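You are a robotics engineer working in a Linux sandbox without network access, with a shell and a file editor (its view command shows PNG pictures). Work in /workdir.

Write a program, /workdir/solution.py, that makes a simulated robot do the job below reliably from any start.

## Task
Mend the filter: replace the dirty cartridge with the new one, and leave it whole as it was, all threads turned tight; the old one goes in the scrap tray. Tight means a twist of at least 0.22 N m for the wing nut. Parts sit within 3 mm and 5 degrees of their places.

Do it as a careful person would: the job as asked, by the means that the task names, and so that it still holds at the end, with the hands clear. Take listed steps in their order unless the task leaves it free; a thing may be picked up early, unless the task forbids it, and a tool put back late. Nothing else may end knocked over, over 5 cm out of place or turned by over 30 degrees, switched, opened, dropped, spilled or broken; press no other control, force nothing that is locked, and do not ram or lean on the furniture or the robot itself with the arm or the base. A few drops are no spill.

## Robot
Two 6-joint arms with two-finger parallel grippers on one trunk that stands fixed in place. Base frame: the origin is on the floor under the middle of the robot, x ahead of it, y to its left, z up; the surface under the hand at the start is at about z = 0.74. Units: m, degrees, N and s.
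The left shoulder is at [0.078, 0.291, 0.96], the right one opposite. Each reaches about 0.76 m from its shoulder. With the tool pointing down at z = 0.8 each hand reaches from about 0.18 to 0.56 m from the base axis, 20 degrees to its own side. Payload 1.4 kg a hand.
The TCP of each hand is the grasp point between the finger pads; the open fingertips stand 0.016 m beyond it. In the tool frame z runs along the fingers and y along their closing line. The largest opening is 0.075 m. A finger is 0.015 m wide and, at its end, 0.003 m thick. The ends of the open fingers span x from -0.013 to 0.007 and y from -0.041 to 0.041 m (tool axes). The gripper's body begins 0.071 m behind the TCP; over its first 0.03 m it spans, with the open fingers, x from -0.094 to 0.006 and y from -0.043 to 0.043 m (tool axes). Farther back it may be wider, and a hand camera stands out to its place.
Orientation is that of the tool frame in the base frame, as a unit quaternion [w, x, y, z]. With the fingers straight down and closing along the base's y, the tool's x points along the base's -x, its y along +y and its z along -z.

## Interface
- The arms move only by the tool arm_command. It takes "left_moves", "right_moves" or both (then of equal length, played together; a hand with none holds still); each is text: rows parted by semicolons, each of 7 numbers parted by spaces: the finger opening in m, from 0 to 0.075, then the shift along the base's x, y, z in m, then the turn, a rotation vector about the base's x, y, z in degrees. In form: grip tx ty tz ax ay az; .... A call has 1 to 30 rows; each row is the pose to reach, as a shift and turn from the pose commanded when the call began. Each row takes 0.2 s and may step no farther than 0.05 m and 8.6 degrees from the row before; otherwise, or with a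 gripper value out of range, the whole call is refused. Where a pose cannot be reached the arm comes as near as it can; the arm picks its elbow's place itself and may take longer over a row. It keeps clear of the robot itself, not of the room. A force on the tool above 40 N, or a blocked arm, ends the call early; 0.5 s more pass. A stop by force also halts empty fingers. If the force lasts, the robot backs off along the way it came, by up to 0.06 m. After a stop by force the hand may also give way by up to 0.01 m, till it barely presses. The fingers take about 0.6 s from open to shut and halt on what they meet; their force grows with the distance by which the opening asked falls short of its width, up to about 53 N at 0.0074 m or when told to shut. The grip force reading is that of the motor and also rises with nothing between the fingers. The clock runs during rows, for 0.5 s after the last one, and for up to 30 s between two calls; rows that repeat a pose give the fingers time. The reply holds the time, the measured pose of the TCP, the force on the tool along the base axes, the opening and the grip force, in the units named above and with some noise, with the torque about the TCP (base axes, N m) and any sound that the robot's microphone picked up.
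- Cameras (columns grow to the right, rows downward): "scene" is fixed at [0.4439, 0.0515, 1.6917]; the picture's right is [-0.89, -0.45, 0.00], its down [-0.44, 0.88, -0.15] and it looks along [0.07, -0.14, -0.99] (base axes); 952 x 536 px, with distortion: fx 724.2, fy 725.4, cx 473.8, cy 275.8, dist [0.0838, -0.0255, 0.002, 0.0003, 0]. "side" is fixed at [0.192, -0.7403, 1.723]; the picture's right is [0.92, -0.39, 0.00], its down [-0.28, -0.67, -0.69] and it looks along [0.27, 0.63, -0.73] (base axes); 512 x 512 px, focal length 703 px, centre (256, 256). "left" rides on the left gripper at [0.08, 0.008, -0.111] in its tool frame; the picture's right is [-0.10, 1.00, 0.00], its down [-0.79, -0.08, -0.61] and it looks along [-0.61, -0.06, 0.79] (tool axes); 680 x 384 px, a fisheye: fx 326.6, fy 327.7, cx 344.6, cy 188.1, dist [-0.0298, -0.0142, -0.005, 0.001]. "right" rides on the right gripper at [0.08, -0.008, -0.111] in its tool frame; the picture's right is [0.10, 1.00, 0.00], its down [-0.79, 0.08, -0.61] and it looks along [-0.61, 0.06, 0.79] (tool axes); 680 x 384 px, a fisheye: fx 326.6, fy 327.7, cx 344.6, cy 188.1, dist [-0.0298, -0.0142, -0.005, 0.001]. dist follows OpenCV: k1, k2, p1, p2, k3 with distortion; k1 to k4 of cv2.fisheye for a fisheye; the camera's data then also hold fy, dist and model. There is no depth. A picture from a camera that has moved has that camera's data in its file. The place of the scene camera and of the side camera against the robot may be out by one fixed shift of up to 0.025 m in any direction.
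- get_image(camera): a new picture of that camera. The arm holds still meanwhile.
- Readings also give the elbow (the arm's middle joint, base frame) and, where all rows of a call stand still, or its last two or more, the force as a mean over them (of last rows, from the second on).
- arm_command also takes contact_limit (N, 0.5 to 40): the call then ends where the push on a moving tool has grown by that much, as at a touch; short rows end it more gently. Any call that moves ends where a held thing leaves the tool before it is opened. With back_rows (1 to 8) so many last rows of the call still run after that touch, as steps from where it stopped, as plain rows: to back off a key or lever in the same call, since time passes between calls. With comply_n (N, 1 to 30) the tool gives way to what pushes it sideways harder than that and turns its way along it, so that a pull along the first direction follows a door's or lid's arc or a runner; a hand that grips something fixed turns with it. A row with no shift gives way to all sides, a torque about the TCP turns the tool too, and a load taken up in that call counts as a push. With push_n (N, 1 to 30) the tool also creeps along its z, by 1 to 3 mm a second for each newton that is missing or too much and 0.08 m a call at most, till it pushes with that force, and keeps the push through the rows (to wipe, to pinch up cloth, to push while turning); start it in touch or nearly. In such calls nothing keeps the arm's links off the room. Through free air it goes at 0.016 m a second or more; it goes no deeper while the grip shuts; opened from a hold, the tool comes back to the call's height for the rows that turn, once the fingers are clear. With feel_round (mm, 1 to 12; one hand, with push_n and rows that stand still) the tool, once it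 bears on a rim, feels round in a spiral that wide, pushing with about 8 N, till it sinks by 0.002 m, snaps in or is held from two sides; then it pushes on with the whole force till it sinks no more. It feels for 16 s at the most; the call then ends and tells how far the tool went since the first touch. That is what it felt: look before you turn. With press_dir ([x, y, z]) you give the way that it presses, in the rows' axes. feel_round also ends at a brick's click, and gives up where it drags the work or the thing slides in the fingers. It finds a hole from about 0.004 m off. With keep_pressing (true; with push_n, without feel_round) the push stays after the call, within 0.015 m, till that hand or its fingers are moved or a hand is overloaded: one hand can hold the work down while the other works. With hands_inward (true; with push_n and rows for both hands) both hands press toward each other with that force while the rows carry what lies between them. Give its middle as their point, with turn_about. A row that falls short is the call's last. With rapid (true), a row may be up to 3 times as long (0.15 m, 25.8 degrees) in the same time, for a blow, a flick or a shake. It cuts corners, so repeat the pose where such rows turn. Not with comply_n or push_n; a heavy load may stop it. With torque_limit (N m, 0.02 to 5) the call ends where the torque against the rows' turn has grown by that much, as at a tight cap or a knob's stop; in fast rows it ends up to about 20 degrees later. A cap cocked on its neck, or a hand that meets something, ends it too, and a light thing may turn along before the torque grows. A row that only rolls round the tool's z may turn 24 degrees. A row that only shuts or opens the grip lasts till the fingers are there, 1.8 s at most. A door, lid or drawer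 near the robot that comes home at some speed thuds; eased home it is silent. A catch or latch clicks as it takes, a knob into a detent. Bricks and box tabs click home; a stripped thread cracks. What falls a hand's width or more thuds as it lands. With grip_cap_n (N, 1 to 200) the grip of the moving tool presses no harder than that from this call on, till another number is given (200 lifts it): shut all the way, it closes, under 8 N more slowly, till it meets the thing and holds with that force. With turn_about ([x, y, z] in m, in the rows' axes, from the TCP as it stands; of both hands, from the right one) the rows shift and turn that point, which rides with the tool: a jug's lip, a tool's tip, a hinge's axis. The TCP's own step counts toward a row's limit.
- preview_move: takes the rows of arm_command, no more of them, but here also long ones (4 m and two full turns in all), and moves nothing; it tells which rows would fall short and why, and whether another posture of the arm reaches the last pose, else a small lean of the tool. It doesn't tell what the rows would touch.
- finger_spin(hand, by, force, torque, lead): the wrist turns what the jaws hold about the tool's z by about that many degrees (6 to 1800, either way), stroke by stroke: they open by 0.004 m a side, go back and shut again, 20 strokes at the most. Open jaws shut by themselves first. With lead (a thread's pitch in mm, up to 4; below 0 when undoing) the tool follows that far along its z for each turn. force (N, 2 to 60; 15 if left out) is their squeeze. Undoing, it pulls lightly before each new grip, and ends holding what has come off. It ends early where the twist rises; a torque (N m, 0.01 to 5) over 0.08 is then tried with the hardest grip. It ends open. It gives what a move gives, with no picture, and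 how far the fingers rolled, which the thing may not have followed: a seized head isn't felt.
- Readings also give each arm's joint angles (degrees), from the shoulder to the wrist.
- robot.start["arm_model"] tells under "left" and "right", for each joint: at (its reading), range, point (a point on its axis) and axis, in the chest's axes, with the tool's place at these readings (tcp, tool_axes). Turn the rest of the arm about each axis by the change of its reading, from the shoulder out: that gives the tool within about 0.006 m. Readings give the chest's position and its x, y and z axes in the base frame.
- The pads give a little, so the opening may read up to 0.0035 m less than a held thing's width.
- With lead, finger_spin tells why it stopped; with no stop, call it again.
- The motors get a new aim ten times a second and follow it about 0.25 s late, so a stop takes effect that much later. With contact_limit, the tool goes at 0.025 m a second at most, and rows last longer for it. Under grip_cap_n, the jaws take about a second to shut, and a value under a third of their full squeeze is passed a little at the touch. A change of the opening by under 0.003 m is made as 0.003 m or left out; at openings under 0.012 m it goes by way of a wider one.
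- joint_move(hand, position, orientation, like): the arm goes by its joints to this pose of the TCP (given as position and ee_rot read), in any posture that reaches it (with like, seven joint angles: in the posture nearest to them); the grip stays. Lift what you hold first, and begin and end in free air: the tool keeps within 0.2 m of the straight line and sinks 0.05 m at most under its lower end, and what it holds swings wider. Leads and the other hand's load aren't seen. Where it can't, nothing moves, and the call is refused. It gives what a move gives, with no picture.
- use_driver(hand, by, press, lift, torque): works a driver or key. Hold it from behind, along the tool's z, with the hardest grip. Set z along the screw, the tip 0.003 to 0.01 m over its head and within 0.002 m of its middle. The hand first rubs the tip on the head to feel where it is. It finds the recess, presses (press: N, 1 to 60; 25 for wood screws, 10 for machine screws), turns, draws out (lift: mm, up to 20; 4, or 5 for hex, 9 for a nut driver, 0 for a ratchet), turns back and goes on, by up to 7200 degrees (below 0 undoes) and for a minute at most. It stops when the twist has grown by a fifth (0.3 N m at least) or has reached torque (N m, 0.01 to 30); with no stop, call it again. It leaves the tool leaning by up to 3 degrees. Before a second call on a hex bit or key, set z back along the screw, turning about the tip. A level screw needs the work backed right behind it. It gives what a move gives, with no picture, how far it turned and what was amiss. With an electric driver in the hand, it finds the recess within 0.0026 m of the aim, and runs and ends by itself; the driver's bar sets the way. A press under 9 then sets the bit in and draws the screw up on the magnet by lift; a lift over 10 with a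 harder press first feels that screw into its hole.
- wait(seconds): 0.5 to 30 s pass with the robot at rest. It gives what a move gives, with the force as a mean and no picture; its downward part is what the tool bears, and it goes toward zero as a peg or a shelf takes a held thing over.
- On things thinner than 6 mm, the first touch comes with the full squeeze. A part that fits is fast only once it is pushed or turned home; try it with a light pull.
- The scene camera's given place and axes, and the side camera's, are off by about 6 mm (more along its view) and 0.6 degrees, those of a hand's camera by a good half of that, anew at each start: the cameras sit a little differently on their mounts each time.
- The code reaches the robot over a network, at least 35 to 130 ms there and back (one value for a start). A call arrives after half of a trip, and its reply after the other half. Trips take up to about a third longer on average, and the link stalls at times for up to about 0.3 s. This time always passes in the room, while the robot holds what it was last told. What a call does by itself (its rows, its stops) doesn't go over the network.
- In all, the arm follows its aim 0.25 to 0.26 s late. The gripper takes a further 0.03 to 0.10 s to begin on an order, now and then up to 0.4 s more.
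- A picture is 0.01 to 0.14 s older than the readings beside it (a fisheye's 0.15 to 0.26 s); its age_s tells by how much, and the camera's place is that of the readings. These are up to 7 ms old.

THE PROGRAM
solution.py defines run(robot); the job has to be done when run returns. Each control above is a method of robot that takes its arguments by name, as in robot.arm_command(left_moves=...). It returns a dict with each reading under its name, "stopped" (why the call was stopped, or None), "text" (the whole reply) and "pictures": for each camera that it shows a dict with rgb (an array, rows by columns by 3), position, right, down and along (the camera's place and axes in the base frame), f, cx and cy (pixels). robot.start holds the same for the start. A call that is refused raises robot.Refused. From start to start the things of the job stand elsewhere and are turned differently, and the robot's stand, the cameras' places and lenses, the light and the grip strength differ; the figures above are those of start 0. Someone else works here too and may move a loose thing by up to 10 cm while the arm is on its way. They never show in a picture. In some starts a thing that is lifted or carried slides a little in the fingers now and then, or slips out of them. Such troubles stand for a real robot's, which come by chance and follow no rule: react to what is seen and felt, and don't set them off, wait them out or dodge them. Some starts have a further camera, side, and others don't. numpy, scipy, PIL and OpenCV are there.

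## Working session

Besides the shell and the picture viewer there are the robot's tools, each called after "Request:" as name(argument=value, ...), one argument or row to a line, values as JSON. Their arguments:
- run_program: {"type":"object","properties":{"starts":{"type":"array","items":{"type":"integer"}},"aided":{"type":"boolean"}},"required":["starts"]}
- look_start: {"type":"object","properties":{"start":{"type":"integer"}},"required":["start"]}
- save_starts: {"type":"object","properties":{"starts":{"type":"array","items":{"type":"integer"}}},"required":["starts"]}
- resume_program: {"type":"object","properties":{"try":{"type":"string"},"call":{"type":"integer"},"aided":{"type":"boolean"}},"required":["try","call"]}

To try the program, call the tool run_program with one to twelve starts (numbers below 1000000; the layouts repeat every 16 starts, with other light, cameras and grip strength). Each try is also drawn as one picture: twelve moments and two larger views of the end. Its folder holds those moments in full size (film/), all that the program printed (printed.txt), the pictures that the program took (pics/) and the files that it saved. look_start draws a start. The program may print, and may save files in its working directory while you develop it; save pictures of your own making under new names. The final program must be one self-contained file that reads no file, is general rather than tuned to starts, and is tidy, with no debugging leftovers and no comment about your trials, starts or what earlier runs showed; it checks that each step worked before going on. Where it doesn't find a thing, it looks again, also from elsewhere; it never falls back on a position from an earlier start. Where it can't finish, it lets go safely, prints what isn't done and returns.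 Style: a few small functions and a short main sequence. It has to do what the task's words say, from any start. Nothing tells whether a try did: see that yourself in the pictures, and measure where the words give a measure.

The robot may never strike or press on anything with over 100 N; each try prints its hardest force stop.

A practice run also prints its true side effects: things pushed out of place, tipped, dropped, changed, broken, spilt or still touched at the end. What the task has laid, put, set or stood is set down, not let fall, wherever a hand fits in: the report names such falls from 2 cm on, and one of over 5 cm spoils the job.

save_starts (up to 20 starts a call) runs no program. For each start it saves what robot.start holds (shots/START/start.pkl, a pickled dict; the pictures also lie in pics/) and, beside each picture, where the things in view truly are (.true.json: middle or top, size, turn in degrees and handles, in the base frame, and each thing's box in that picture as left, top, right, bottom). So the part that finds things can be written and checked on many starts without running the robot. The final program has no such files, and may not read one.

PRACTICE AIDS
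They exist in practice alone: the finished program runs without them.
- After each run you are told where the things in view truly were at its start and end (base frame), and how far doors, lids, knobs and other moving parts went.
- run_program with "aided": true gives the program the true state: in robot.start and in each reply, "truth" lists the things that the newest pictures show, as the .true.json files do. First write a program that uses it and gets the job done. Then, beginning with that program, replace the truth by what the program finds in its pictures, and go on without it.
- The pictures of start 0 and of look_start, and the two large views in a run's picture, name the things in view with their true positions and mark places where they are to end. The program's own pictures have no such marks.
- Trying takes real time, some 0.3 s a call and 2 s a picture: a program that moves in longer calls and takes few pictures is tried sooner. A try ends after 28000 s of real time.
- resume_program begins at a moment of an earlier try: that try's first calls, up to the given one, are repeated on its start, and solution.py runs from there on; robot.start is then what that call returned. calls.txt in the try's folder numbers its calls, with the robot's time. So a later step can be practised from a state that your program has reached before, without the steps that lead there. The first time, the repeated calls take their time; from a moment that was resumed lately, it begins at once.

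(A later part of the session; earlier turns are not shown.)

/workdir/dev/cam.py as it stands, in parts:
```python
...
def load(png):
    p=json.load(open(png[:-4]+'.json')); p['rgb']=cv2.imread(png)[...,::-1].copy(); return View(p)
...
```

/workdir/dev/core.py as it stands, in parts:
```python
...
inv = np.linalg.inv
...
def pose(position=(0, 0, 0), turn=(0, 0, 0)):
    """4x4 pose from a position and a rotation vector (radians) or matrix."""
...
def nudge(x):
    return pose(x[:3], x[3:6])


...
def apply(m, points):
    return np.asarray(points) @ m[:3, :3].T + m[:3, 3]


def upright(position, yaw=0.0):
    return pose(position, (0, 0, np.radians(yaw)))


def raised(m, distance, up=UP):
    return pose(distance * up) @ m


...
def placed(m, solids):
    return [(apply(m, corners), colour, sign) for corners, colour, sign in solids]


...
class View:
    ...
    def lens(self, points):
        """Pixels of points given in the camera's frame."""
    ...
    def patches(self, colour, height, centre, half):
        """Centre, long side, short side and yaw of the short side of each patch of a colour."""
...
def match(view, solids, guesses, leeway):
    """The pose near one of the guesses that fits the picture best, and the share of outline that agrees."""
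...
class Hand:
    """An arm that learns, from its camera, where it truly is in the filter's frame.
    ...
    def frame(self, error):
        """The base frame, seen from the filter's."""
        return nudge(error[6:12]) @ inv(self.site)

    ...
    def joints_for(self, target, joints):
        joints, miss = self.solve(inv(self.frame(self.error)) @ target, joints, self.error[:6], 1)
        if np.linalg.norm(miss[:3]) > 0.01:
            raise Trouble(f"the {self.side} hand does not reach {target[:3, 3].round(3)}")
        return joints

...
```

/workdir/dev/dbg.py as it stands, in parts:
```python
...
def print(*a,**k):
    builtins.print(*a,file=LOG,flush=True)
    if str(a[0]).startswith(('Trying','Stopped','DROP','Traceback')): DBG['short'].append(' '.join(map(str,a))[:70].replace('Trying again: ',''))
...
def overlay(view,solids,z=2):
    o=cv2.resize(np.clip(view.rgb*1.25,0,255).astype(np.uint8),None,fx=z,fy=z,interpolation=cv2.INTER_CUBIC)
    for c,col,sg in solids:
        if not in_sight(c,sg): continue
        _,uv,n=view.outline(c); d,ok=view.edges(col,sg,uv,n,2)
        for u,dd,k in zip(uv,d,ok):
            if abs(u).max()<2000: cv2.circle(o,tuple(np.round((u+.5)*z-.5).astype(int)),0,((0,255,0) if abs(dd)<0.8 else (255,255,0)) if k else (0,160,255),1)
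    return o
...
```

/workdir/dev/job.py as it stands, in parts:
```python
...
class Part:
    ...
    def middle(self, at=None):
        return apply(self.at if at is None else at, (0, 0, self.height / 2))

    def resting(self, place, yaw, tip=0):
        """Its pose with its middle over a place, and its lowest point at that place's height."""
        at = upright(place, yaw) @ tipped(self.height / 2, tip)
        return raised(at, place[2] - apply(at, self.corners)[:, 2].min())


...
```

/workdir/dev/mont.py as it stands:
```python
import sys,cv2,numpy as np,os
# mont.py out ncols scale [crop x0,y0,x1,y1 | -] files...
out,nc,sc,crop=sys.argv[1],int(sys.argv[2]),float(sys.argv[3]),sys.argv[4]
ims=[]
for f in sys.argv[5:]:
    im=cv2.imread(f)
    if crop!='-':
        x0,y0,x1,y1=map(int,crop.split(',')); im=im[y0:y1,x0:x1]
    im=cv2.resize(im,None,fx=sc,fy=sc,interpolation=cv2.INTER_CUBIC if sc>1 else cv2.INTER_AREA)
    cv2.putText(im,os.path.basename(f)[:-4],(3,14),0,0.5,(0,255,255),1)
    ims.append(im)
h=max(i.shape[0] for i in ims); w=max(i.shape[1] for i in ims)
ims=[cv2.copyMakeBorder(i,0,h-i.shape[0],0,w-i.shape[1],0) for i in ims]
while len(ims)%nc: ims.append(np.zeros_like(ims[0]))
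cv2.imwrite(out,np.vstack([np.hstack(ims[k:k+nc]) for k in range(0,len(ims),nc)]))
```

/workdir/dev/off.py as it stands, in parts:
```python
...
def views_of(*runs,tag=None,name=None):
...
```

View /tmp/m.png

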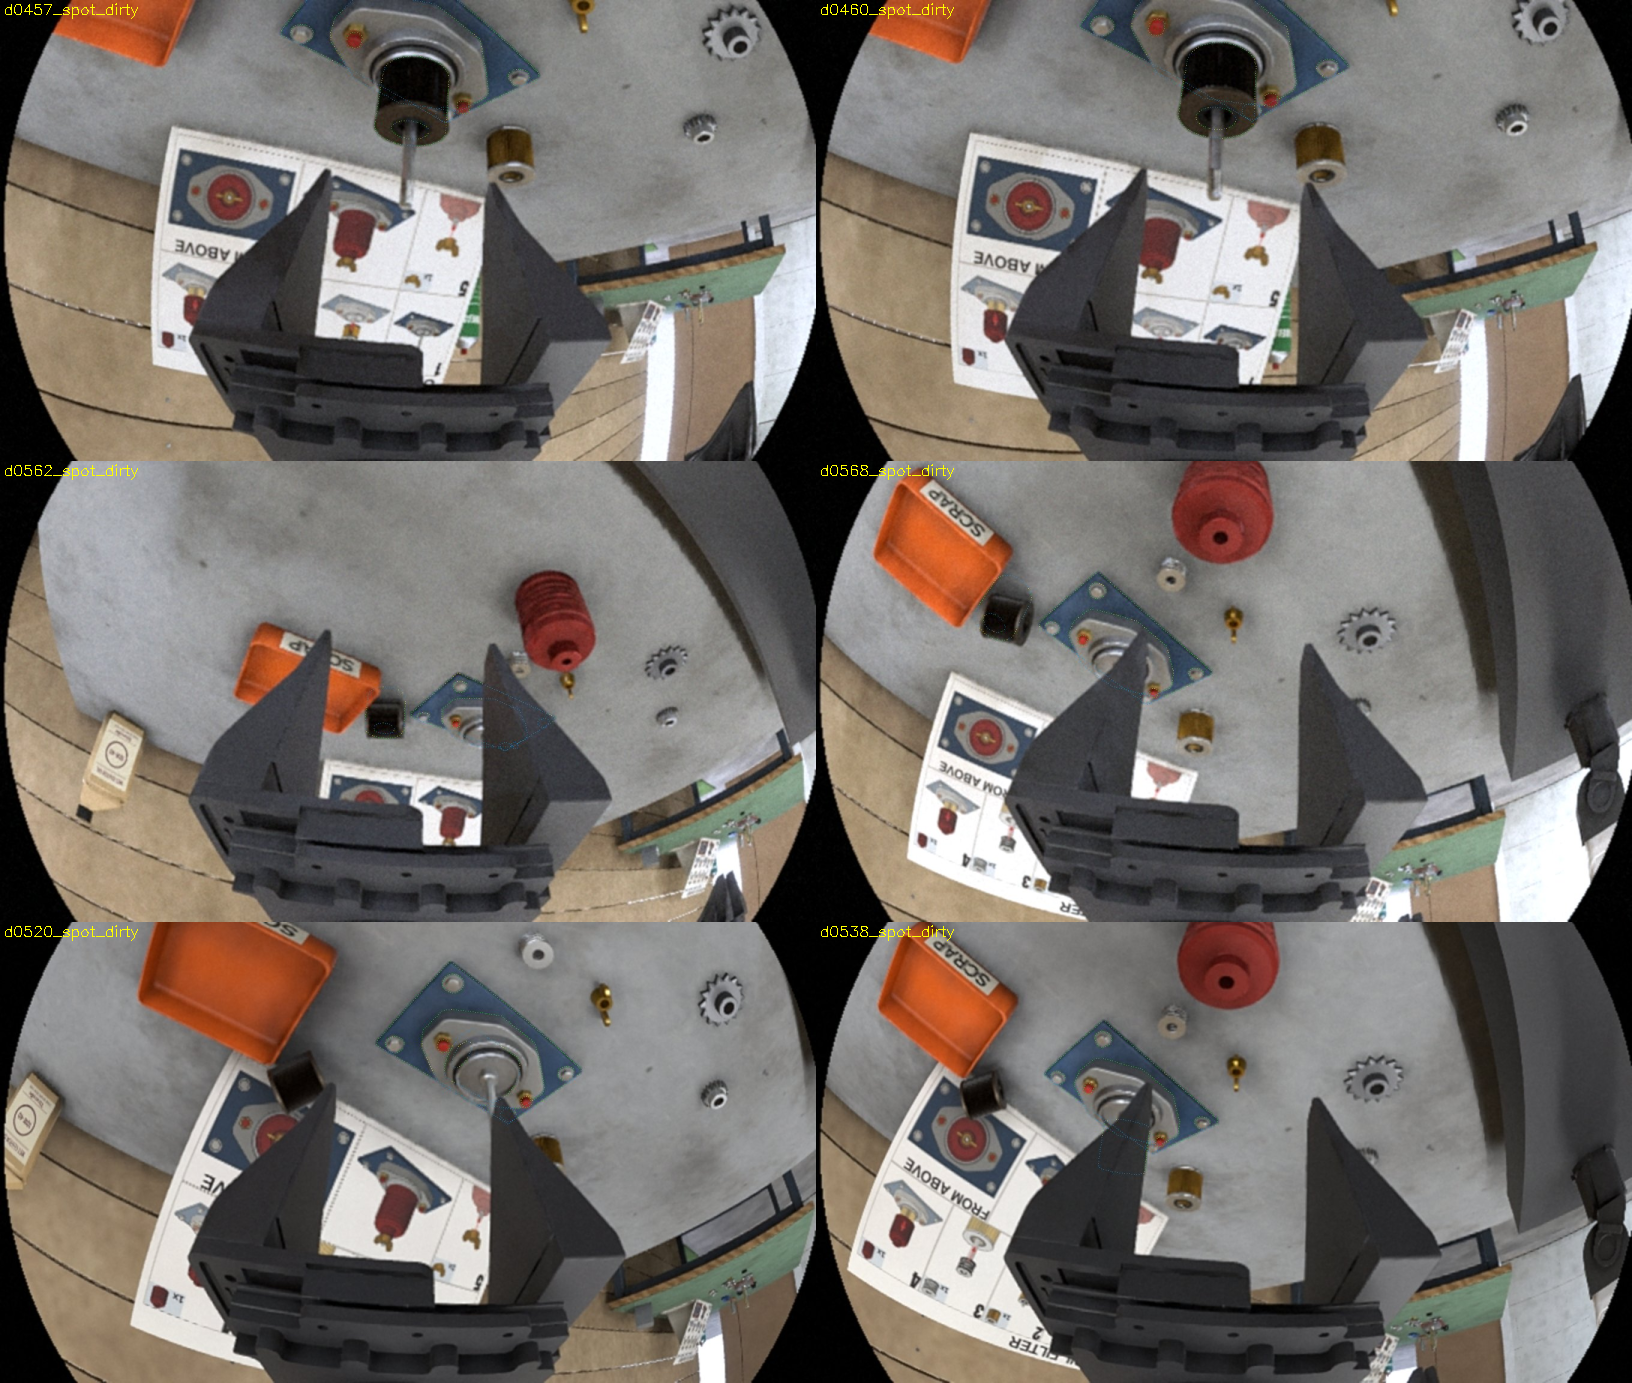

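```bash
cd /workdir/dev; cat off.py; cat /tmp/e7.py; cat ed.py; cp core.py core_v6.py; cp job.py job_v6.py
```

```text
# offline helpers
import pickle,sys,glob,os
exec(open('/workdir/dev/core.py').read()); exec(open('/workdir/dev/job.py').read())
np.set_printoptions(precision=1,suppress=True,linewidth=220)
exec('def overlay'+open('/workdir/dev/dbg.py').read().split('def overlay')[1].split('def snap')[0])
class Fake:
    def __init__(s,k=0): s.start=pickle.load(open(f'/workdir/shots/{k}/start.pkl','rb'))
def views_of(*runs,tag=None,name=None):
    for r in runs:
      for d in sorted(glob.glob(f'/workdir/runs/{r[:-1]}' if r[-1]=='/' else f'/workdir/runs/{r}*')):
        if not os.path.exists(d+'/log.pkl'): continue
        for e in pickle.load(open(d+'/log.pkl','rb')):
            if tag and e['tag']!=tag or name and e.get('name')!=name: continue
            pic=dict(e['pic'])
            if pic['rgb'].ndim<3: pic['rgb']=cv2.imdecode(pic['rgb'],1)
            v=View(pic); v.pose=e['pose']; v.e=e; v.run=os.path.basename(d); yield v
__name__='x'; exec(open('/tmp/dry.py').read())
import collections
N={'cover':'finned filter cover'}; C=collections.Counter(); last=None; t0=time.time()
for v in views_of(*sys.argv[2:],tag='spot'):
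    nm=v.e['name']
    if nm.split()[0] not in sys.argv[1]: continue
    p=P[nm.split()[0]]; t=v.e['truth'].get(N.get(nm,nm))
    if not t or v.e['seen'][N.get(nm,nm)]<v.e['n']-1: continue
    o=np.array([0.5,0.1 if int(v.run.split('start')[1])%16==3 else 0.05,0.74]); c=np.array(t['centre'])-o
    key=(v.run,nm,tuple(c.round(2)))
    C[key]+=1
    odd=t['tilt'] not in (0,90,180)
    if C[key]>(5 if odd else 1) or not odd and np.linalg.norm(p.middle(v.e['before'])-c)<0.005 and np.random.rand()<0.8: continue
    p.at=v.e['before']; p.astray=True; near=p.middle() if np.linalg.norm(p.middle()-c)<0.12 else c
    t0=time.time(); f,s=spot(v,p,near,0.16); err=np.linalg.norm(p.middle(f)-c)*1000
    tilt=np.degrees(np.arccos(np.clip(f[2,2],-1,1))); dt=abs(tilt-t['tilt']); dt=min(dt,abs(180-tilt-t['tilt'])) if p.reversible else dt
    good=err<8 and dt<10
    C['good sure' if good and s>1 else 'BAD sure' if s>1 else 'good unsure' if good else 'unsure']+=1
    if odd or not(good and s>1): print(v.run[4:],v.e['n'],nm,(c*1000).round(),t['tilt'],f'-> err {err:.0f} tilt {tilt:.0f} sure {s:.2f} t {time.time()-t0:.1f}')
print({k:n for k,n in C.items() if isinstance(k,str)})
class F:
    def __init__(s,f): s.f='/workdir/dev/'+f; s.s=open(s.f).read()
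    def rep(s,a,b,n=1):
        assert s.s.count(a)==n,(a,s.s.count(a)); s.s=s.s.replace(a,b); s.save()
    def cut(s,a,b,new):
        assert s.s.count(a)==1,(a,s.s.count(a)); i=s.s.index(a); j=s.s.index(b,i) if b else len(s.s); s.s=s.s[:i]+new+s.s[j:]; s.save()
    def save(s): open(s.f,'w').write(s.s)
core,job,dbg=F('core.py'),F('job.py'),F('dbg.py')
```

```bash
cat /tmp/dry.py; cat > /tmp/f1.py <<'E'
__name__='x'; exec(open('/tmp/dry.py').read())
p=P['dirty']; ims=[]
for v in views_of('020_start62/',tag='spot',name='dirty cartridge'):
    if v.e['n'] not in (457,550,562,568,578): continue
    t=v.e['truth']['dirty cartridge']; c=np.array(t['centre'])-[0.5,0.05,0.74]
    if v.e['n']>500:
        poses=[p.resting(c*[1,1,0],y,90) for y in range(0,180,10)]
    else: poses=[upright((0,0,0.03))]
    at,s=match(v,p.solids,poses,leeway)
    print(v.e['n'],p.middle(at)*1000,s,[(m.round(3),round(l,3),round(sh,3)) for m,l,sh,_ in v.patches('dark',0.022,c,0.1) if l>0.02])
    u=v.lens(apply(inv(v.pose),c)).astype(int)
    o=overlay(v,placed(inv(v.pose)@at,p.solids),4); x,y=u*4
    ch=cv2.resize(np.clip(v.channel['dark']/v.total*255,0,255).astype(np.uint8),None,fx=4,fy=4)
    a=np.pad(o,((200,200),(200,200),(0,0)))[y+50:y+350,x+50:x+350]; b=np.pad(ch,200)[y+50:y+350,x+50:x+350]
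    ims.append(np.vstack([a,np.dstack([b]*3)]))
cv2.imwrite('/tmp/m.png',np.hstack(ims)[...,::-1])
E
python3 /tmp/f1.py
```

```text
exec(open('/workdir/dev/off.py').read())
import time
class R: start=pickle.load(open('/workdir/runs/019_start48/start.pkl','rb')); Refused=ValueError
ck=pickle.load(open('/workdir/runs/019_start48/ck4.pkl','rb'))
L,Rr=Hand(R,'left'),Hand(R,'right'); L.__dict__.update(ck[2][0]); Rr.__dict__.update(ck[2][1])
steps=plan(R,L,Rr); P={a.name.split()[0]:a for s in steps for a in s if isinstance(a,Part)}; T=P['cover'].table
T.clutter=ck[5]; T.tray=upright((0.05,-0.23,0.004),0); P['new'].at=upright((0.062,0.118,0))
def show(h,w,m): return f"w {w*1000:.0f} at {m[:3,3]*1000} y-h {(yaw_of(m)-h.heading(m[:3,3])+180)%360-180:.0f} pitch {np.degrees(np.arcsin(-m[2,0])):.0f} roll {np.degrees(np.arcsin(m[2,1])):.0f}"
class Done(Exception): pass
def do(h,p,goal=None,say=print):
    global travel
    p.tried=[]; t0=time.time()
    h.span,tool=choose(h,p,lying_grips(p,p.at) if lying(p.at) else upright_grips(h,p)); rm=room(h,p,apply(tool,gripper(min(h.span+SLACK,OPEN)))).min()*1000
    say(p.name,'grip',show(h,h.span,tool),'room %.0f'%rm)
    h.joints=h.joints_for(tool,h.zero); take(h,p)
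    if goal=='stud': at=upright((0,0,p.seat))
    else:
        def travel(hand,target,part): raise Done(raised(target,-0.04))
        try: set_down(h,p,goal if goal is None else np.array(goal))
        except Done as d: m=d.args[0]
        finally: ih,p.in_hand=p.in_hand,None
        at=m@ih; say('     rest',show(h,h.span,m),'up %.1f'%at[2,2],'t %.1f'%(time.time()-t0))
    p.at,p.in_hand=at,None
    return rm
if __name__=='__main__':
    for k in ('wing','cover','spring'): do(L,P[k])
    do(Rr,P['dirty'],(0.05,-0.23,0.004))
    for k in ('new','spring','cover','wing'): do(L,P[k],'stud')
    c=P['cover']; P['wing'].at=upright(P['wing'].home)
    for y in (0.05,-0.12):
      for yaw in (0,30,60,90,120,150,180,-90,-45):
        c.at=c.resting((0,y,0),yaw,90); c.at[0,3]+=-0.337-apply(c.at,c.corners)[:,0].min(); out=[]
        for i in range(3):
            try: out.append((round(do(L,c,say=lambda *a:0)),round(L.span*1000),'up' if standing(c.at) else 'ly'))
            except Trouble as t: out.append(str(t)[-20:]); break
            if standing(c.at): break
        print(y,yaw,out)
457 [ 0.2  0.7 51.1] 0.4640882402414504 [(array([-0., -0.]), 0.174, 0.08), (array([0., 0.]), 0.15, 0.086)]
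550 [  51.8 -119.7   22.5] 0.33479333261406213 [(array([-0. , -0.2]), 0.044, 0.016), (array([ 0.1, -0.1]), 0.194, 0.13), (array([ 0., -0.]), 0.034, 0.014)]
562 [  48.2 -120.6   22.7] 0.5511590622582603 [(array([ 0.1, -0.2]), 0.134, 0.04), (array([ 0. , -0.1]), 0.114, 0.061), (array([-0. , -0.1]), 0.046, 0.024), (array([-0., -0.]), 0.022, 0.02), (array([ 0., -0.]), 0.025, 0.012)]
568 [  50.2 -117.7   22.1] 0.531530853772759 [(array([-0. , -0.2]), 0.02, 0.005), (array([ 0. , -0.1]), 0.107, 0.072), (array([-0. , -0.1]), 0.06, 0.036), (array([ 0., -0.]), 0.028, 0.012)]
578 [  48.6 -121.7   22.6] 0.4842586130307104 [(array([ 0.1, -0.2]), 0.062, 0.046), (array([-0. , -0.2]), 0.023, 0.007), (array([ 0. , -0.1]), 0.165, 0.099), (array([ 0., -0.]), 0.022, 0.009)]
```

View /tmp/m.png

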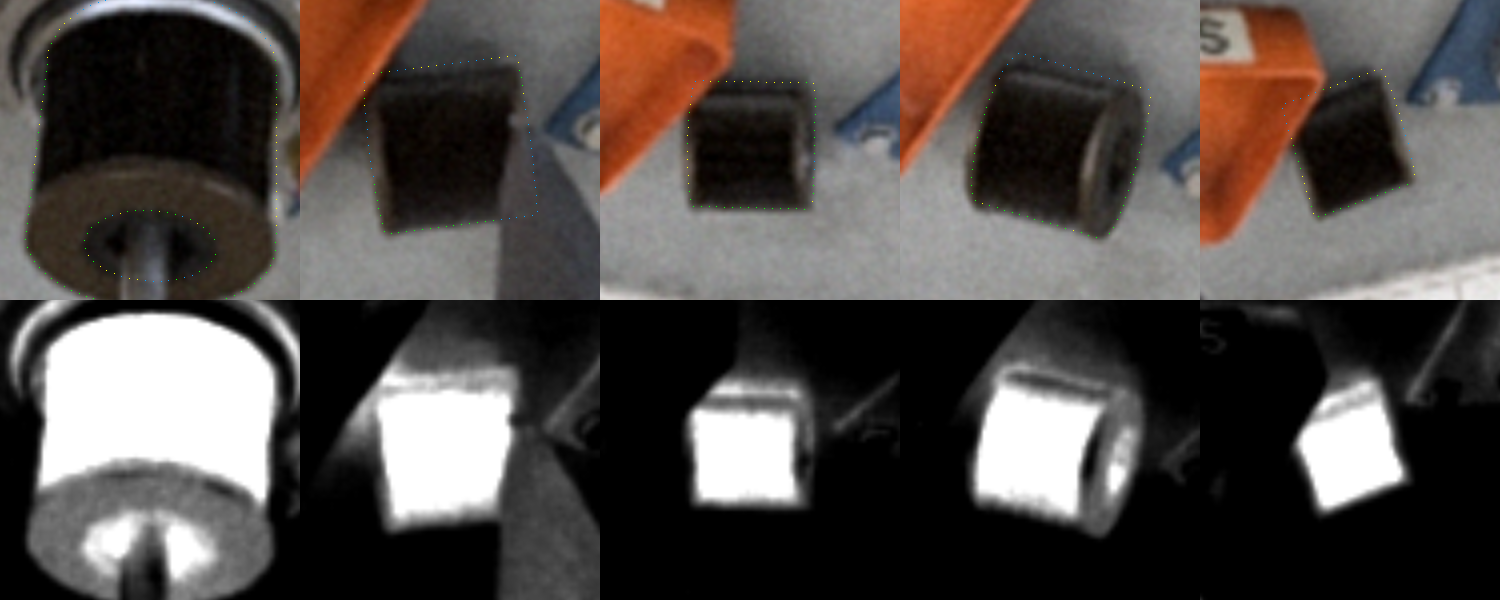

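```bash
cd /workdir/runs/020_start63; awk '/^STEP 5/,0' log.txt | cut -c1-250 | sed 's/left hand out of reach, approached as far as the arm can//' | head -50; grep -h -A3 "meet the robot" ../020_start5[246]/log.txt | cut -c1-200 | sed 's/left hand out of reach, approached as far as the arm can//' | head -30
```

```text
STEP 5 take off the cover call 260 t 410
  [263] spot cover [-0.1 -0.2 30.1] yaw -0 tilt 0.3 share [0.6] marks 0.47 true [0.0, -0.0, 70.0, -90.0, 0] err [-0.2 -0.4  0.6] 
  [263] chose [(0, 0)] at [-3.7  1.5 84.3] y-h 0 pitch 28 roll 0 w 64 room 48
  [266] spot cover [-0.6 -0.2 30.3] yaw 1 tilt 0.5 share [0.61] marks 0.40 true [0.0, -0.0, 70.0, -90.0, 0] err [-0.9 -0.1  0.8] 
  [306] hold cover [ -1.    0.3 146.9] yaw -29 tilt 0.5 share [0.52, 0.52] marks 0.12 true [-1.0, 1.0, 188.0, -90.0, 0] err [-0.3 -0.8 -0.6] moved [-1.6 -0.2  0.3 -0.3 -0.3  0.2] open 64.5 F[-1.5  1.  -3.4] Tz 0.00
  [306] chose [(0, 0)] at [-193.1  -75.6   54.3] y-h 0 pitch 28 roll -0 w 64 room 40
DROP cover [-73. -30.  78.]
Trying again: the held thing left the tool.
  [316] spot cover None share [0.25, 0.25, 0.24, 0.22] marks 0.58 true [-299.0, -29.0, 32.0, -92.0, 90] UNSURE
  [319] spot cover None share [0.3, 0.27, 0.24, 0.21] marks 0.58 true [-299.0, -29.0, 32.0, -92.0, 90] UNSURE
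  [323] spot cover None share [0.25, 0.24, 0.21, 0.2] marks 0.30 true [-299.0, -29.0, 32.0, -92.0, 90] UNSURE
  [326] spot cover None share [0.27, 0.26, 0.25, 0.23] marks 0.54 true [-299.0, -29.0, 32.0, -92.0, 90] UNSURE
  [329] spot cover None share [0.18, 0.17, 0.14, 0.14] marks 0.58 true [-299.0, -29.0, 32.0, -92.0, 90] UNSURE
  [332] spot cover None share [0.28, 0.28, 0.27, 0.23] marks 0.46 true [-299.0, -29.0, 32.0, -92.0, 90] UNSURE
  [335] spot cover None share [0.27, 0.23, 0.21, 0.14] marks 0.31 true [-299.0, -29.0, 32.0, -92.0, 90] UNSURE
  [338] spot cover [-339.9  -27.7   30.4] yaw -3 tilt 90.7 share [0.41, 0.38, 0.19, 0.18] marks 0.44 true [-299.0, -29.0, 32.0, -92.0, 90] err [-0.4 -0.8 -2.1] UNSURE
  [341] spot cover [-340.6  -26.6   31.1] yaw -3 tilt 90.2 share [0.4, 0.38, 0.35, 0.19] marks 0.52 true [-299.0, -29.0, 32.0, -92.0, 90] err [-1.2  0.  -1.1] UNSURE
  [343] spot cover None share [0.0] marks 0.45 true [-299.0, -29.0, 32.0, -92.0, 90] UNSURE
  [346] spot cover None share [0.0] marks 0.56 true [-299.0, -29.0, 32.0, -92.0, 90] UNSURE
  [349] spot cover None share [0.04] marks 0.44 true [-299.0, -29.0, 32.0, -92.0, 90] UNSURE
     # 350 arm_command [": row 11 (row 11: the arm would meet the robot's body; short by 0.025 m and 4.0 degrees)"]
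  [353] spot cover None share [0.25, 0.22, 0.21, 0.21] marks 0.24 true [-299.0, -29.0, 32.0, -92.0, 90] UNSURE
  [356] spot cover None share [0.28, 0.25, 0.24, 0.23] marks 0.20 true [-299.0, -29.0, 32.0, -92.0, 90] UNSURE
  [359] spot cover None share [0.0] marks 0.27 true [-299.0, -29.0, 32.0, -92.0, 90] UNSURE
  [362] spot cover None share [0.03] marks 0.52 true [-299.0, -29.0, 32.0, -92.0, 90] UNSURE
  [365] spot cover None share [0.0] marks 0.44 true [-299.0, -29.0, 32.0, -92.0, 90] UNSURE
     # 366 arm_command [": row 9 (row 9: the arm would meet the robot's body; short by 0.003 m and 0.0 degrees)"]
     # 367 arm_command [": row 1 (row 1: the arm would meet the robot's body; short by 0.019 m and 1.0 degrees)"]
  [369] spot cover None share [0.23, 0.16, 0.13, 0.12] marks 0.61 true [-299.0, -29.0, 32.0, -92.0, 90] UNSURE
  [372] spot cover None share [0.19, 0.18, 0.15, 0.1] marks 0.46 true [-299.0, -29.0, 32.0, -92.0, 90] UNSURE
  [375] spot cover None share [0.06, 0.05, 0.05, 0.05] marks 0.52 true [-299.0, -29.0, 32.0, -92.0, 90] UNSURE
  [378] spot cover None share [0.04] marks 0.57 true [-299.0, -29.0, 32.0, -92.0, 90] UNSURE
  [381] spot cover None share [0.0] marks 0.32 true [-299.0, -29.0, 32.0, -92.0, 90] UNSURE
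  [384] spot cover None share [0.0] marks 0.42 true [-299.0, -29.0, 32.0, -92.0, 90] UNSURE
  [387] spot cover None share [0.03] marks 0.50 true [-299.0, -29.0, 32.0, -92.0, 90] UNSURE
  [390] spot cover None share [0.0] marks 0.25 true [-299.0, -29.0, 32.0, -92.0, 90] UNSURE
  [393] spot cover None share [0.0] marks 0.23 true [-299.0, -29.0, 32.0, -92.0, 90] UNSURE
  [396] spot cover None share [0.0] marks 0.24 true [-299.0, -29.0, 32.0, -92.0, 90] UNSURE
  [400] spot cover [-340.5  -28.7   30.4] yaw -2 tilt 90.2 share [0.57, 0.56, 0.37, 0.3] marks 0.49 true [-299.0, -29.0, 32.0, -92.0, 90] err [-1.  -1.3 -1.7] 
  [400] chose [(0, 5)] at [-295.9  -29.4   34.4] y-h 60 pitch -39 roll -14 w 64 room 28
  [404] spot cover [-344.9  -24.1   30.6] yaw -3 tilt 91.8 share [0.39, 0.38, 0.28, 0.09] marks 0.18 true [-299.0, -29.0, 32.0, -92.0, 90] err [-5.5  3.1 -2.6] 
Trying again: the fingers do not get down beside the cover.
  [436] spot cover [-339.1  -28.4   29.2] yaw -3 tilt 90.3 share [0.39, 0.38, 0.19, 0.15] marks 0.53 true [-299.0, -29.0, 32.0, -92.0, 90] err [ 0.3 -1.8 -3.1] 
  [436] chose [(3, 29)] at [-317.1  -28.7   33.1] y-h 62 pitch -37 roll -14 w 64 room 6
  [440] spot cover [-343.4  -24.5   32.6] yaw -3 tilt 91.7 share [0.37, 0.35, 0.21, 0.12] marks 0.19 true [-299.0, -29.0, 32.0, -92.0, 90] err [-4.   2.5 -0.5] UNSURE
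     # 466 arm_command [": row 1 (row 1: the arm would meet the robot's body; short by 0.006 m and 0.0 degrees)"]
  [467] hold cover [-343.   -24.    38.7] yaw -2 tilt 91.5 share [0.19, 0.18] marks 0.00 true [-298.0, -29.0, 39.0, -93.0, 90] err [-4.6  3.  -1.3] moved [ 0.  0.  0. -0.  0.  0.] open 64.2 F[ 0.5  0.6 -2.9] Tz -0.01
  [467] chose [(0, 2)] at [-189.8  -75.6   21.2] y-h -45 pitch 52 roll 0 w 64 room 18
     # 468 arm_command [": row 1 (row 1: the arm would meet the robot's body; short by 0.023 m and 0.0 degrees)"]
Trying again: the left hand fell short.
     # 869 arm_command [": row 11 (row 11: the arm would meet the robot's body; short by 0.022 m and 3.0 degrees)"]
  [872] spot cover None share [0.26, 0.22, 0.2, 0.2] marks 0.25 true [-299.0, 19.0, 32.0, -89.0, 90] UNSURE
  [875] spot cover None share [0.28, 0.25, 0.24, 0.23] marks 0.20 true [-299.0, 19.0, 32.0, -89.0, 90] UNSURE
  [878] spot cover None share [0.0] marks 0.29 true [-299.0, 19.0, 32.0, -89.0, 90] UNSURE
--
     # 884 arm_command [": row 9 (row 9: the arm would meet the robot's body; short by 0.004 m and 0.0 degrees)"]
     # 885 arm_command [": row 1 (row 1: the arm would meet the robot's body; short by 0.024 m and 2.0 degrees)"]
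  [887] spot cover None share [0.23, 0.17, 0.14, 0.13] marks 0.61 true [-299.0, 19.0, 32.0, -89.0, 90] UNSURE
  [890] spot cover None share [0.3, 0.3, 0.16, 0.14] marks 0.48 true [-299.0, 19.0, 32.0, -89.0, 90] UNSURE
  [893] spot cover None share [0.06, 0.06, 0.06, 0.05] marks 0.58 true [-299.0, 19.0, 32.0, -89.0, 90] UNSURE
--
     # 341 arm_command [": row 10 (row 10: the arm would meet the robot's body; short by 0.009 m and 1.0 degrees)"]
  [344] spot cover None share [0.26, 0.25, 0.21, 0.19] marks 0.25 true [-299.0, -33.0, 32.0, -90.0, 90] UNSURE
  [347] spot cover None share [0.28, 0.25, 0.23, 0.23] marks 0.20 true [-299.0, -33.0, 32.0, -90.0, 90] UNSURE
  [349] spot cover None share [0.0] marks 0.28 true [-299.0, -33.0, 32.0, -90.0, 90] UNSURE
--
     # 356 arm_command [": row 10 (row 10: the arm would meet the robot's body; short by 0.023 m and 2.0 degrees)"]
     # 357 arm_command [": row 1 (row 1: the arm would meet the robot's body; short by 0.02 m and 1.0 degrees)"]
  [360] spot cover None share [0.25, 0.16, 0.13, 0.1] marks 0.61 true [-299.0, -33.0, 32.0, -90.0, 90] UNSURE
  [362] spot cover None share [0.19, 0.18, 0.11, 0.11] marks 0.49 true [-299.0, -33.0, 32.0, -90.0, 90] UNSURE
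  [365] spot cover None share [0.06, 0.05, 0.05, 0.05] marks 0.56 true [-299.0, -33.0, 32.0, -90.0, 90] UNSURE
--
     # 866 arm_command [": row 12 (row 12: the arm would meet the robot's body; short by 0.022 m and 4.0 degrees)"]
  [869] spot cover None share [0.24, 0.23, 0.22, 0.21] marks 0.24 true [-300.0, -13.0, 32.0, -90.0, 90] UNSURE
  [872] spot cover None share [0.3, 0.26, 0.24, 0.23] marks 0.21 true [-300.0, -13.0, 32.0, -90.0, 90] UNSURE
  [875] spot cover None share [0.0] marks 0.28 true [-300.0, -13.0, 32.0, -90.0, 90] UNSURE
--
     # 882 arm_command [": row 10 (row 10: the arm would meet the robot's body; short by 0.02 m and 2.0 degrees)"]
     # 883 arm_command [": row 1 (row 1: the arm would meet the robot's body; short by 0.027 m and 2.0 degrees)"]
  [885] spot cover None share [0.17, 0.17, 0.14, 0.13] marks 0.57 true [-300.0, -13.0, 32.0, -90.0, 90] UNSURE
```

```bash
cd /workdir/runs/020_start60; awk '/^STEP 7/,/^STEP 8/' log.txt | grep -v "\['stops so far: ., the hardest at 40 N'\]" | cut -c1-230 | head -30; cd ../020_start56;  awk '/^STEP 10/,/^STEP 11/' log.txt | grep -v "None share" | cut -c1-200 | head -40
```

```text
STEP 7 put the dirty cartridge in the scrap tray call 408 t 562
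  [413] spot dirty cartridge [ 0.3  0.3 29. ] yaw -1 tilt 0.1 share [0.57] marks 0.49 true [-1.0, -0.0, 52.0, -90.0, 0] err [ 1.3  0.3 -1. ] 
  [416] tray (array([  51.1, -229.8,    4. ]), -1) [50.0, -230.0, 16.0, -90.0, 0]
  [416] chose [(0, 0)] at [-3.  -2.3 59.9] y-h -0 pitch 34 roll -0 w 46 room 24
  [420] spot dirty cartridge [ 0.4  1.  28.9] yaw 6 tilt 0.4 share [0.52] marks 0.40 true [-1.0, -0.0, 52.0, -90.0, 0] err [ 1.6  1.  -1.1] 
  [469] hold dirty cartridge [ -0.5   0.4 145.7] yaw 39 tilt 0.3 share [0.63, 0.63] marks 0.13 true [-2.0, -0.0, 169.0, -90.0, 0] err [ 1.6  0.4 -1.3] moved [ 0.9 -0.  -0.6 -0.1 -0.  -0.1] open 45.9 F[-1.2 -1.3 -1.6] Tz 0.02
  [469] chose [(0, 0)] at [  49.  -230.5   35.9] y-h -0 pitch 34 roll -0 w 46 room 15
     # 472 arm_command ['heard: thud']
DROP dirty cartridge [ 15. -71. 120.]
Trying again: the held thing left the tool.
  [479] spot dirty cartridge None share [0.26, 0.25, 0.24, 0.22] marks 0.57 true [54.0, -132.0, 22.0, 162.0, 180] UNSURE
  [482] spot dirty cartridge None share [0.25, 0.25, 0.24, 0.23] marks 0.50 true [54.0, -132.0, 22.0, 162.0, 180] UNSURE
  [486] spot dirty cartridge None share [0.31, 0.25, 0.23, 0.22] marks 0.64 true [54.0, -132.0, 22.0, 162.0, 180] UNSURE
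  [489] spot dirty cartridge [  52.8 -131.9    0. ] yaw -8 tilt 0.0 share [0.57, 0.49, 0.42, 0.42] marks 0.61 true [54.0, -132.0, 22.0, 162.0, 180] err [-1.2  0.1  0. ] 
  [491] tray (array([  52., -229.,    4.]), 0) [50.0, -232.0, 16.0, -90.0, 0]
  [491] chose [(1, 9)] at [  52.4 -135.4   32.3] y-h 60 pitch 12 roll -0 w 46 room 4
  [495] spot dirty cartridge [  53.7 -132.7   -0.6] yaw 1 tilt 0.1 share [0.39, 0.12, 0.08, 0.05] marks 0.37 true [54.0, -132.0, 22.0, 162.0, 180] err [-0.3 -0.7 -0.6] 
  [511] hold dirty cartridge [  50.9 -129.5   14.2] yaw 85 tilt 1.1 share [0.44, 0.44] marks 0.16 true [51.0, -132.0, 41.0, 162.0, 180] err [ 0.3  2.3 -4.8] moved [-1.4  1.1  3.  -0.9 -0.8 -0.1] open 45.8 F[-12.3  -4.4  -0.3] Tz 0
  [511] chose [(0, 0)] at [  46.2 -230.4   38.7] y-h -0 pitch 11 roll -1 w 46 room 21
     # 512 arm_command ['stops so far: 1, the hardest at 40 N', 'stopped in row 3 (right hand): the force on the tool passed its limit at 40 N (the readings are from after the stop); the comman
Trying again: stopped in row 3 (right hand): the force on the tool passed its limit at 40 N (the readings are from after the stop); the commanded pose is now the measured one.
     # 514 arm_command ['stops so far: 2, the hardest at 40 N', 'stopped in row 2 (right hand): the force on the tool passed its limit at 40 N (the readings are from after the stop); the comman
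  [514] chose [(0, 0)] at [-105.5 -202.4   34.7] y-h -0 pitch 11 roll -1 w 46 room 41
     # 515 arm_command ['stops so far: 3, the hardest at 40 N', 'stopped in row 3 (right hand): the force on the tool passed its limit at 40 N (the readings are from after the stop); the comman
     # 518 arm_command ['stops so far: 4, the hardest at 40 N', 'stopped in row 2 (right hand): the force on the tool passed its limit at 40 N (the readings are from after the stop); the comman
  [518] chose [(0, 1)] at [-102.2 -205.6   34.7] y-h 45 pitch 11 roll -1 w 46 room 40
     # 519 arm_command ['stops so far: 5, the hardest at 40 N', 'stopped in row 3 (right hand): the force on the tool passed its limit at 40 N (the readings are from after the stop); the comman
  [522] chose [(0, 2)] at [-105.6 -197.8   34.7] y-h -46 pitch 11 roll -1 w 46 room 28
     via [[44, -140, 96], [-34, -170, 96], [-34, -170, 96], [-106, -198, 96], [-106, -198, 75]] dz [15.6 15.5  5.3  3.4  7.8]
  [528] hold dirty cartridge [ -92.9 -196.4   51.8] yaw -21 tilt 3.4 share [0.61, 0.6] marks 0.46 true [-90.0, -194.0, 74.0, 57.0, 177] err [-1.6 -2.6 -0.2] moved [ 1.9 -0.3 -0.6  0.5  4.6 -0.5] open 45.8 F[-1.9 -0.4  0.2] Tz -0.0
STEP 10 fit the cover call 793 t 1032
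  [796] spot cover [-195.5  -78.8    0. ] yaw -54 tilt 0.1 share [0.56, 0.53, 0.39, 0.32] marks 0.57 true [-195.0, -79.0, 40.0, -139.0, 0] err [-0.5  0.3  0.5] 
  [796] chose [(0, 0)] at [-197.9  -75.4   54.3] y-h -0 pitch 28 roll -0 w 64 room 28
  [800] spot cover [-195.2  -79.3   -0.9] yaw -50 tilt 0.3 share [0.6] marks 0.51 true [-195.0, -79.0, 40.0, -139.0, 0] err [-0.3 -0.1 -0.4] 
  [824] hold cover [-202.2  -73.     8.2] yaw -54 tilt 1.9 share [0.54, 0.54] marks 0.47 true [-200.0, -75.0, 50.0, -139.0, 2] err [-1.4  1.  -1.4] moved [-0.  -0.6 -1.   0.2  0.3 -0.3] open 64.5 F[-0
DROP cover [-79. -27. 101.]
Trying again: the held thing left the tool.
  [854] spot cover [-340.7  -12.    30.2] yaw -1 tilt 90.6 share [0.39, 0.32, 0.2, 0.17] marks 0.48 true [-300.0, -13.0, 32.0, -90.0, 90] err [-0.2  0.  -2.3] UNSURE
  [857] spot cover [-340.7  -12.3   30.6] yaw -1 tilt 91.3 share [0.38, 0.34, 0.21, 0.16] marks 0.55 true [-300.0, -13.0, 32.0, -90.0, 90] err [-0.3 -0.3 -2.3] UNSURE
     # 866 arm_command ["left hand out of reach, approached as far as the arm can: row 12 (row 12: the arm would meet the robot's body; short by 0.022 m and 4.0 degrees)"]
     # 882 arm_command ["left hand out of reach, approached as far as the arm can: row 10 (row 10: the arm would meet the robot's body; short by 0.02 m and 2.0 degrees)"]
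     # 883 arm_command ["left hand out of reach, approached as far as the arm can: row 1 (row 1: the arm would meet the robot's body; short by 0.027 m and 2.0 degrees)"]
  [916] spot cover [-339.9  -13.9   30.3] yaw -0 tilt 90.4 share [0.53, 0.49, 0.35, 0.28] marks 0.51 true [-300.0, -13.0, 32.0, -90.0, 90] err [ 0.6 -0.9 -2. ] 
  [916] chose [(0, 5)] at [-295.3  -12.9   34.1] y-h 62 pitch -39 roll -14 w 64 room 29
  [920] spot cover [-344.7  -11.2   30.6] yaw -1 tilt 92.5 share [0.36, 0.34, 0.26, 0.09] marks 0.19 true [-300.0, -13.0, 32.0, -90.0, 90] err [-4.3  1.1 -3.1] UNSURE
Trying again: the fingers do not get down beside the cover.
  [947] spot cover [-339.8  -13.6   29.1] yaw -2 tilt 91.1 share [0.36, 0.35, 0.16, 0.15] marks 0.56 true [-300.0, -13.0, 32.0, -90.0, 90] err [ 0.6 -1.6 -3.7] UNSURE
  [950] spot cover [-339.8  -14.4   29. ] yaw -1 tilt 90.5 share [0.34, 0.34, 0.17, 0.15] marks 0.56 true [-300.0, -13.0, 32.0, -90.0, 90] err [ 0.7 -1.8 -3.3] UNSURE
  [957] spot cover [-344.   -14.    30.2] yaw -6 tilt 96.9 share [0.44, 0.42, 0.3, 0.12] marks 0.31 true [-300.0, -13.0, 32.0, -90.0, 90] err [-3.9 -4.4 -6.6] 
  [957] chose [(1, 4)] at [-301.1  -17.6   28.7] y-h 58 pitch -22 roll 0 w 64 room 4
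  [962] spot cover [-341.6  -11.4   24.2] yaw 1 tilt 89.8 share [0.33, 0.31, 0.19, 0.09] marks 0.21 true [-300.0, -13.0, 32.0, -90.0, 90] err [-1.1  2.2 -7.6] UNSURE
Trying again: the cover is no longer where it was.
  [966] spot cover [-339.6  -14.5   28.3] yaw -2 tilt 90.9 share [0.39, 0.38, 0.35, 0.22] marks 0.56 true [-300.0, -13.0, 32.0, -90.0, 90] err [ 0.9 -2.5 -4.3] UNSURE
  [969] spot cover [-339.7  -14.9   28.3] yaw -1 tilt 90.3 share [0.35, 0.34, 0.32, 0.21] marks 0.54 true [-300.0, -13.0, 32.0, -90.0, 90] err [ 0.8 -2.3 -3.9] UNSURE
  [976] spot cover [-341.4  -14.9   29.2] yaw -2 tilt 93.1 share [0.47, 0.47, 0.46, 0.32] marks 0.31 true [-300.0, -13.0, 32.0, -90.0, 90] err [-1.  -3.3 -5.1] 
  [976] chose [(3, 5)] at [-319.5  -15.6   32.1] y-h 64 pitch -38 roll 0 w 64 room 7
  [981] spot cover [-344.4  -10.6   32.1] yaw 0 tilt 91.1 share [0.4, 0.38, 0.22, 0.08] marks 0.20 true [-300.0, -13.0, 32.0, -90.0, 90] err [-3.9  2.6 -0.6] UNSURE
Trying again: the cover is no longer where it was.
  [985] spot cover [-340.   -14.6   28.1] yaw -1 tilt 90.8 share [0.38, 0.34, 0.33, 0.22] marks 0.57 true [-300.0, -13.0, 32.0, -90.0, 90] err [ 0.5 -2.1 -4.5] UNSURE
  [987] spot cover [-340.2  -14.8   27.9] yaw -0 tilt 90.2 share [0.39, 0.37, 0.34, 0.21] marks 0.56 true [-300.0, -13.0, 32.0, -90.0, 90] err [ 0.3 -1.9 -4.2] UNSURE
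  [994] spot cover [-341.5  -15.    28.6] yaw -2 tilt 92.8 share [0.48, 0.47, 0.46, 0.34] marks 0.31 true [-300.0, -13.0, 32.0, -90.0, 90] err [-1.1 -3.4 -5.4] 
  [994] chose [(0, 5)] at [-297.   -15.5   30.5] y-h 60 pitch -39 roll -14 w 64 room 30
  [999] spot cover [-344.5  -11.6   32.5] yaw -1 tilt 94.1 share [0.4, 0.36, 0.26, 0.11] marks 0.19 true [-300.0, -13.0, 32.0, -90.0, 90] err [-4.1  0.7 -2.4] UNSURE
  [1030] hold cover [-345.8  -11.4   33.1] yaw 0 tilt 94.2 share [0.3, 0.3] marks 0.00 true [-300.0, -13.0, 33.0, -90.0, 90] err [-5.4  1.  -2.8] moved [ 0.  0.  0. -0. -0.  0.] open 64.2 F[ 5.3 -1.1 
  [1030] chose [(0, 2)] at [-189.5  -72.8   46.6] y-h -46 pitch 53 roll 1 w 64 room 16
     via [[-299, -11, 203], [-275, -23, 203], [-275, -23, 119], [-246, -39, 119], [-246, -39, 118], [-189, -73, 118], [-189, -73, 87]] dz [-1.5 -2.3  3.  -2.8 -1.2 -2.1  0.6]
  [1039] hold cover [-190.9  -77.5   38.4] yaw -98 tilt 2.3 share [0.44, 0.43] marks 0.10 true [-189.0, -77.0, 79.0, 149.0, 3] err [-1.6  1.1 -0.1] moved [ 0.8 -0.5 -0.6  0.1 -2.5  0.3] open 64.2 F[ 0
  [1056] hold cover [-188.2  -82.6    0.1] yaw -98 tilt 1.0 share [0.42, 0.42] marks 0.10 true [-186.0, -83.0, 41.0, 148.0, 1] err [-2.5  1.1 -0.4] moved [-0.1 -0.   0.1 -0.2 -0.3 -0.2] open 64.2 F[-0
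  [1064] let go cover at [-188.   -82.1    0.3] tilt 1.1
  [1068] spot cover [-186.9  -82.2   -0.1] yaw -98 tilt 1.1 share [0.53, 0.53, 0.41, 0.32] marks 0.58 true [-186.0, -83.0, 40.0, 148.0, 0] err [-1.1  1.6  0.4] 
```

```bash
cd /workdir/runs/020_start60; ls | grep -v "^d0\|^d1\|^ck"; sed -n 508,524p calls.txt | cut -c1-260; ls film; python3 /workdir/dev/mont.py /tmp/m.png 2 0.55 - d0495* d0511*
```

```text
calls.txt
film
film.png
log.pkl
log.txt
pics
printed.txt
solution.py
start.pkl
508 780.2 s arm_command
509 781.2 s arm_command
510 782.2 s arm_command
511 782.3 s get_image
512 784.6 s arm_command
513 785.6 s arm_command
514 786.9 s arm_command
515 790.7 s arm_command
516 791.7 s arm_command
517 792.7 s arm_command
518 793.5 s arm_command
519 797.9 s arm_command
520 798.9 s arm_command
521 799.9 s arm_command
522 800.9 s arm_command
523 805.0 s arm_command
524 808.1 s arm_command
00_0s.png
01_42s.png
02_106s.png
03_175s.png
04_279s.png
05_434s.png
06_664s.png
07_822s.png
08_1013s.png
09_1246s.png
10_1620s.png
11_1929s.png
```

View /tmp/m.png

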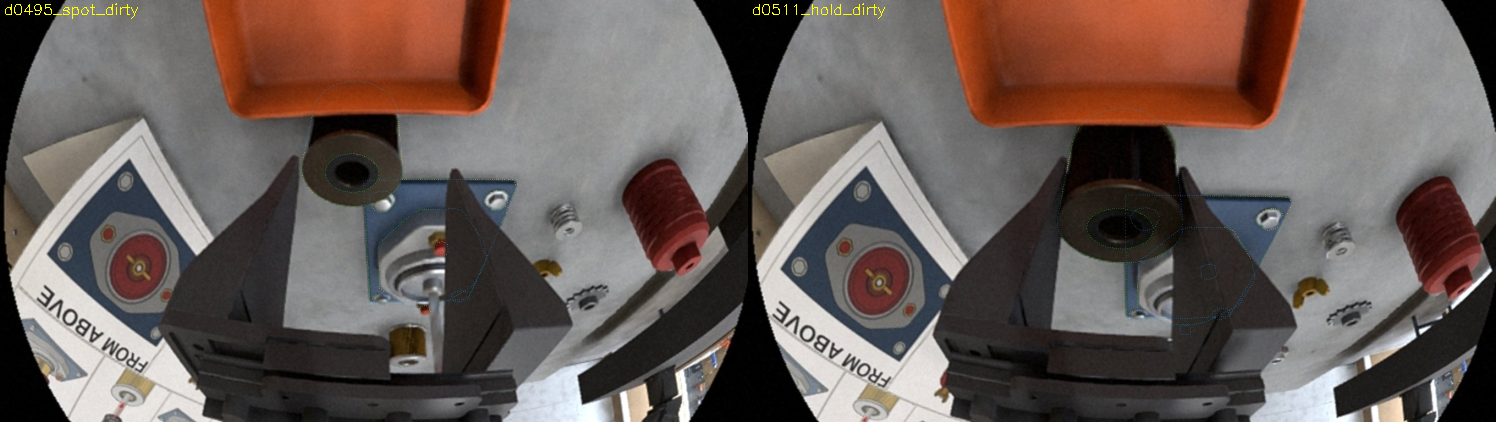

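```bash
cat > /tmp/f2.py <<'E'
exec(open('/workdir/dev/off.py').read())
d='/workdir/runs/020_start60/'
class R: start=pickle.load(open(d+'start.pkl','rb')); Refused=ValueError
print(sorted(f for f in os.listdir(d) if f.startswith('ckc'))[:6])
ck=pickle.load(open(d+sorted(f for f in os.listdir(d) if f.startswith('ckc4'))[-1],'rb'))
h=Hand(R,'right'); h.__dict__.update(ck[2][1]); print(np.degrees(h.range).T)
for v in views_of('020_start60/',tag='hold',name='dirty cartridge'):
    if v.e['n']==511: tool=v.pose@inv(h.seat@nudge(h.error[12:]))
for dz in (0,0.02,0.04,0.06,0.1):
    q=h.joints_for(raised(tool,dz),h.zero); print(dz,np.degrees(q))
m=np.eye(4)
for point,axis,angle in zip(h.points,h.axes,h.joints_for(tool,h.zero)+h.error[:6]-h.zero):
    print(apply(h.frame(h.error)@m,point)*1000); m=m@pose(point,axis*angle)@pose(-point)
print(tool)
E
python3 /tmp/f2.py; ls /workdir/runs/020_start60/pics | head; cd /workdir; cat start0/pics/000_scene.json | head -30
```

```text
['ckc1087.pkl', 'ckc1091.pkl', 'ckc1151.pkl', 'ckc1153.pkl', 'ckc475.pkl', 'ckc557.pkl']
[[-148.  -88.    2.  -88.    2. -118.]
 [ 173.  118.  175.   88.  178.  118.]]
0 [ 25.6  71.9  32.8  66.   80.5 -57.4]
0.02 [ 25.6  71.9  28.3  70.6  80.5 -57.5]
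0.04 [ 25.6  74.   19.4  77.3  80.5 -57.5]
0.06 [ 25.5  76.3  10.1  83.5  80.5 -57.5]
0.1 [ 25.5  63.2  27.6  76.7  80.5 -57.4]
[-429.7 -346.2  183.3]
[-412.  -337.8  224.3]
[-183.2 -233.2  304.6]
[  46.3 -129.2  294. ]
[  88.9 -110.5  224.2]
[  53.7 -119.6  185.8]
[[-0.1 -1.   0.   0.1]
 [-1.   0.1  0.2 -0.1]
 [-0.2  0.  -1.   0. ]
 [ 0.   0.   0.   1. ]]
000_left.json
000_left.png
000_right.json
000_right.png
000_scene.json
000_scene.png
000_side.json
000_side.png
007_scene.json
007_scene.png
{"position": [0.4439, 0.0515, 1.6917], "right": [-0.8942, -0.4477, 0.0], "down": [-0.4424, 0.8836, -0.1531], "along": [0.0685, -0.1369, -0.9882], "f": 724.2, "cx": 473.8, "cy": 275.8, "fy": 725.4, "dist": [0.0838, -0.0255, 0.002, 0.0003, 0], "model": "radial", "age_s": 0.043}
```

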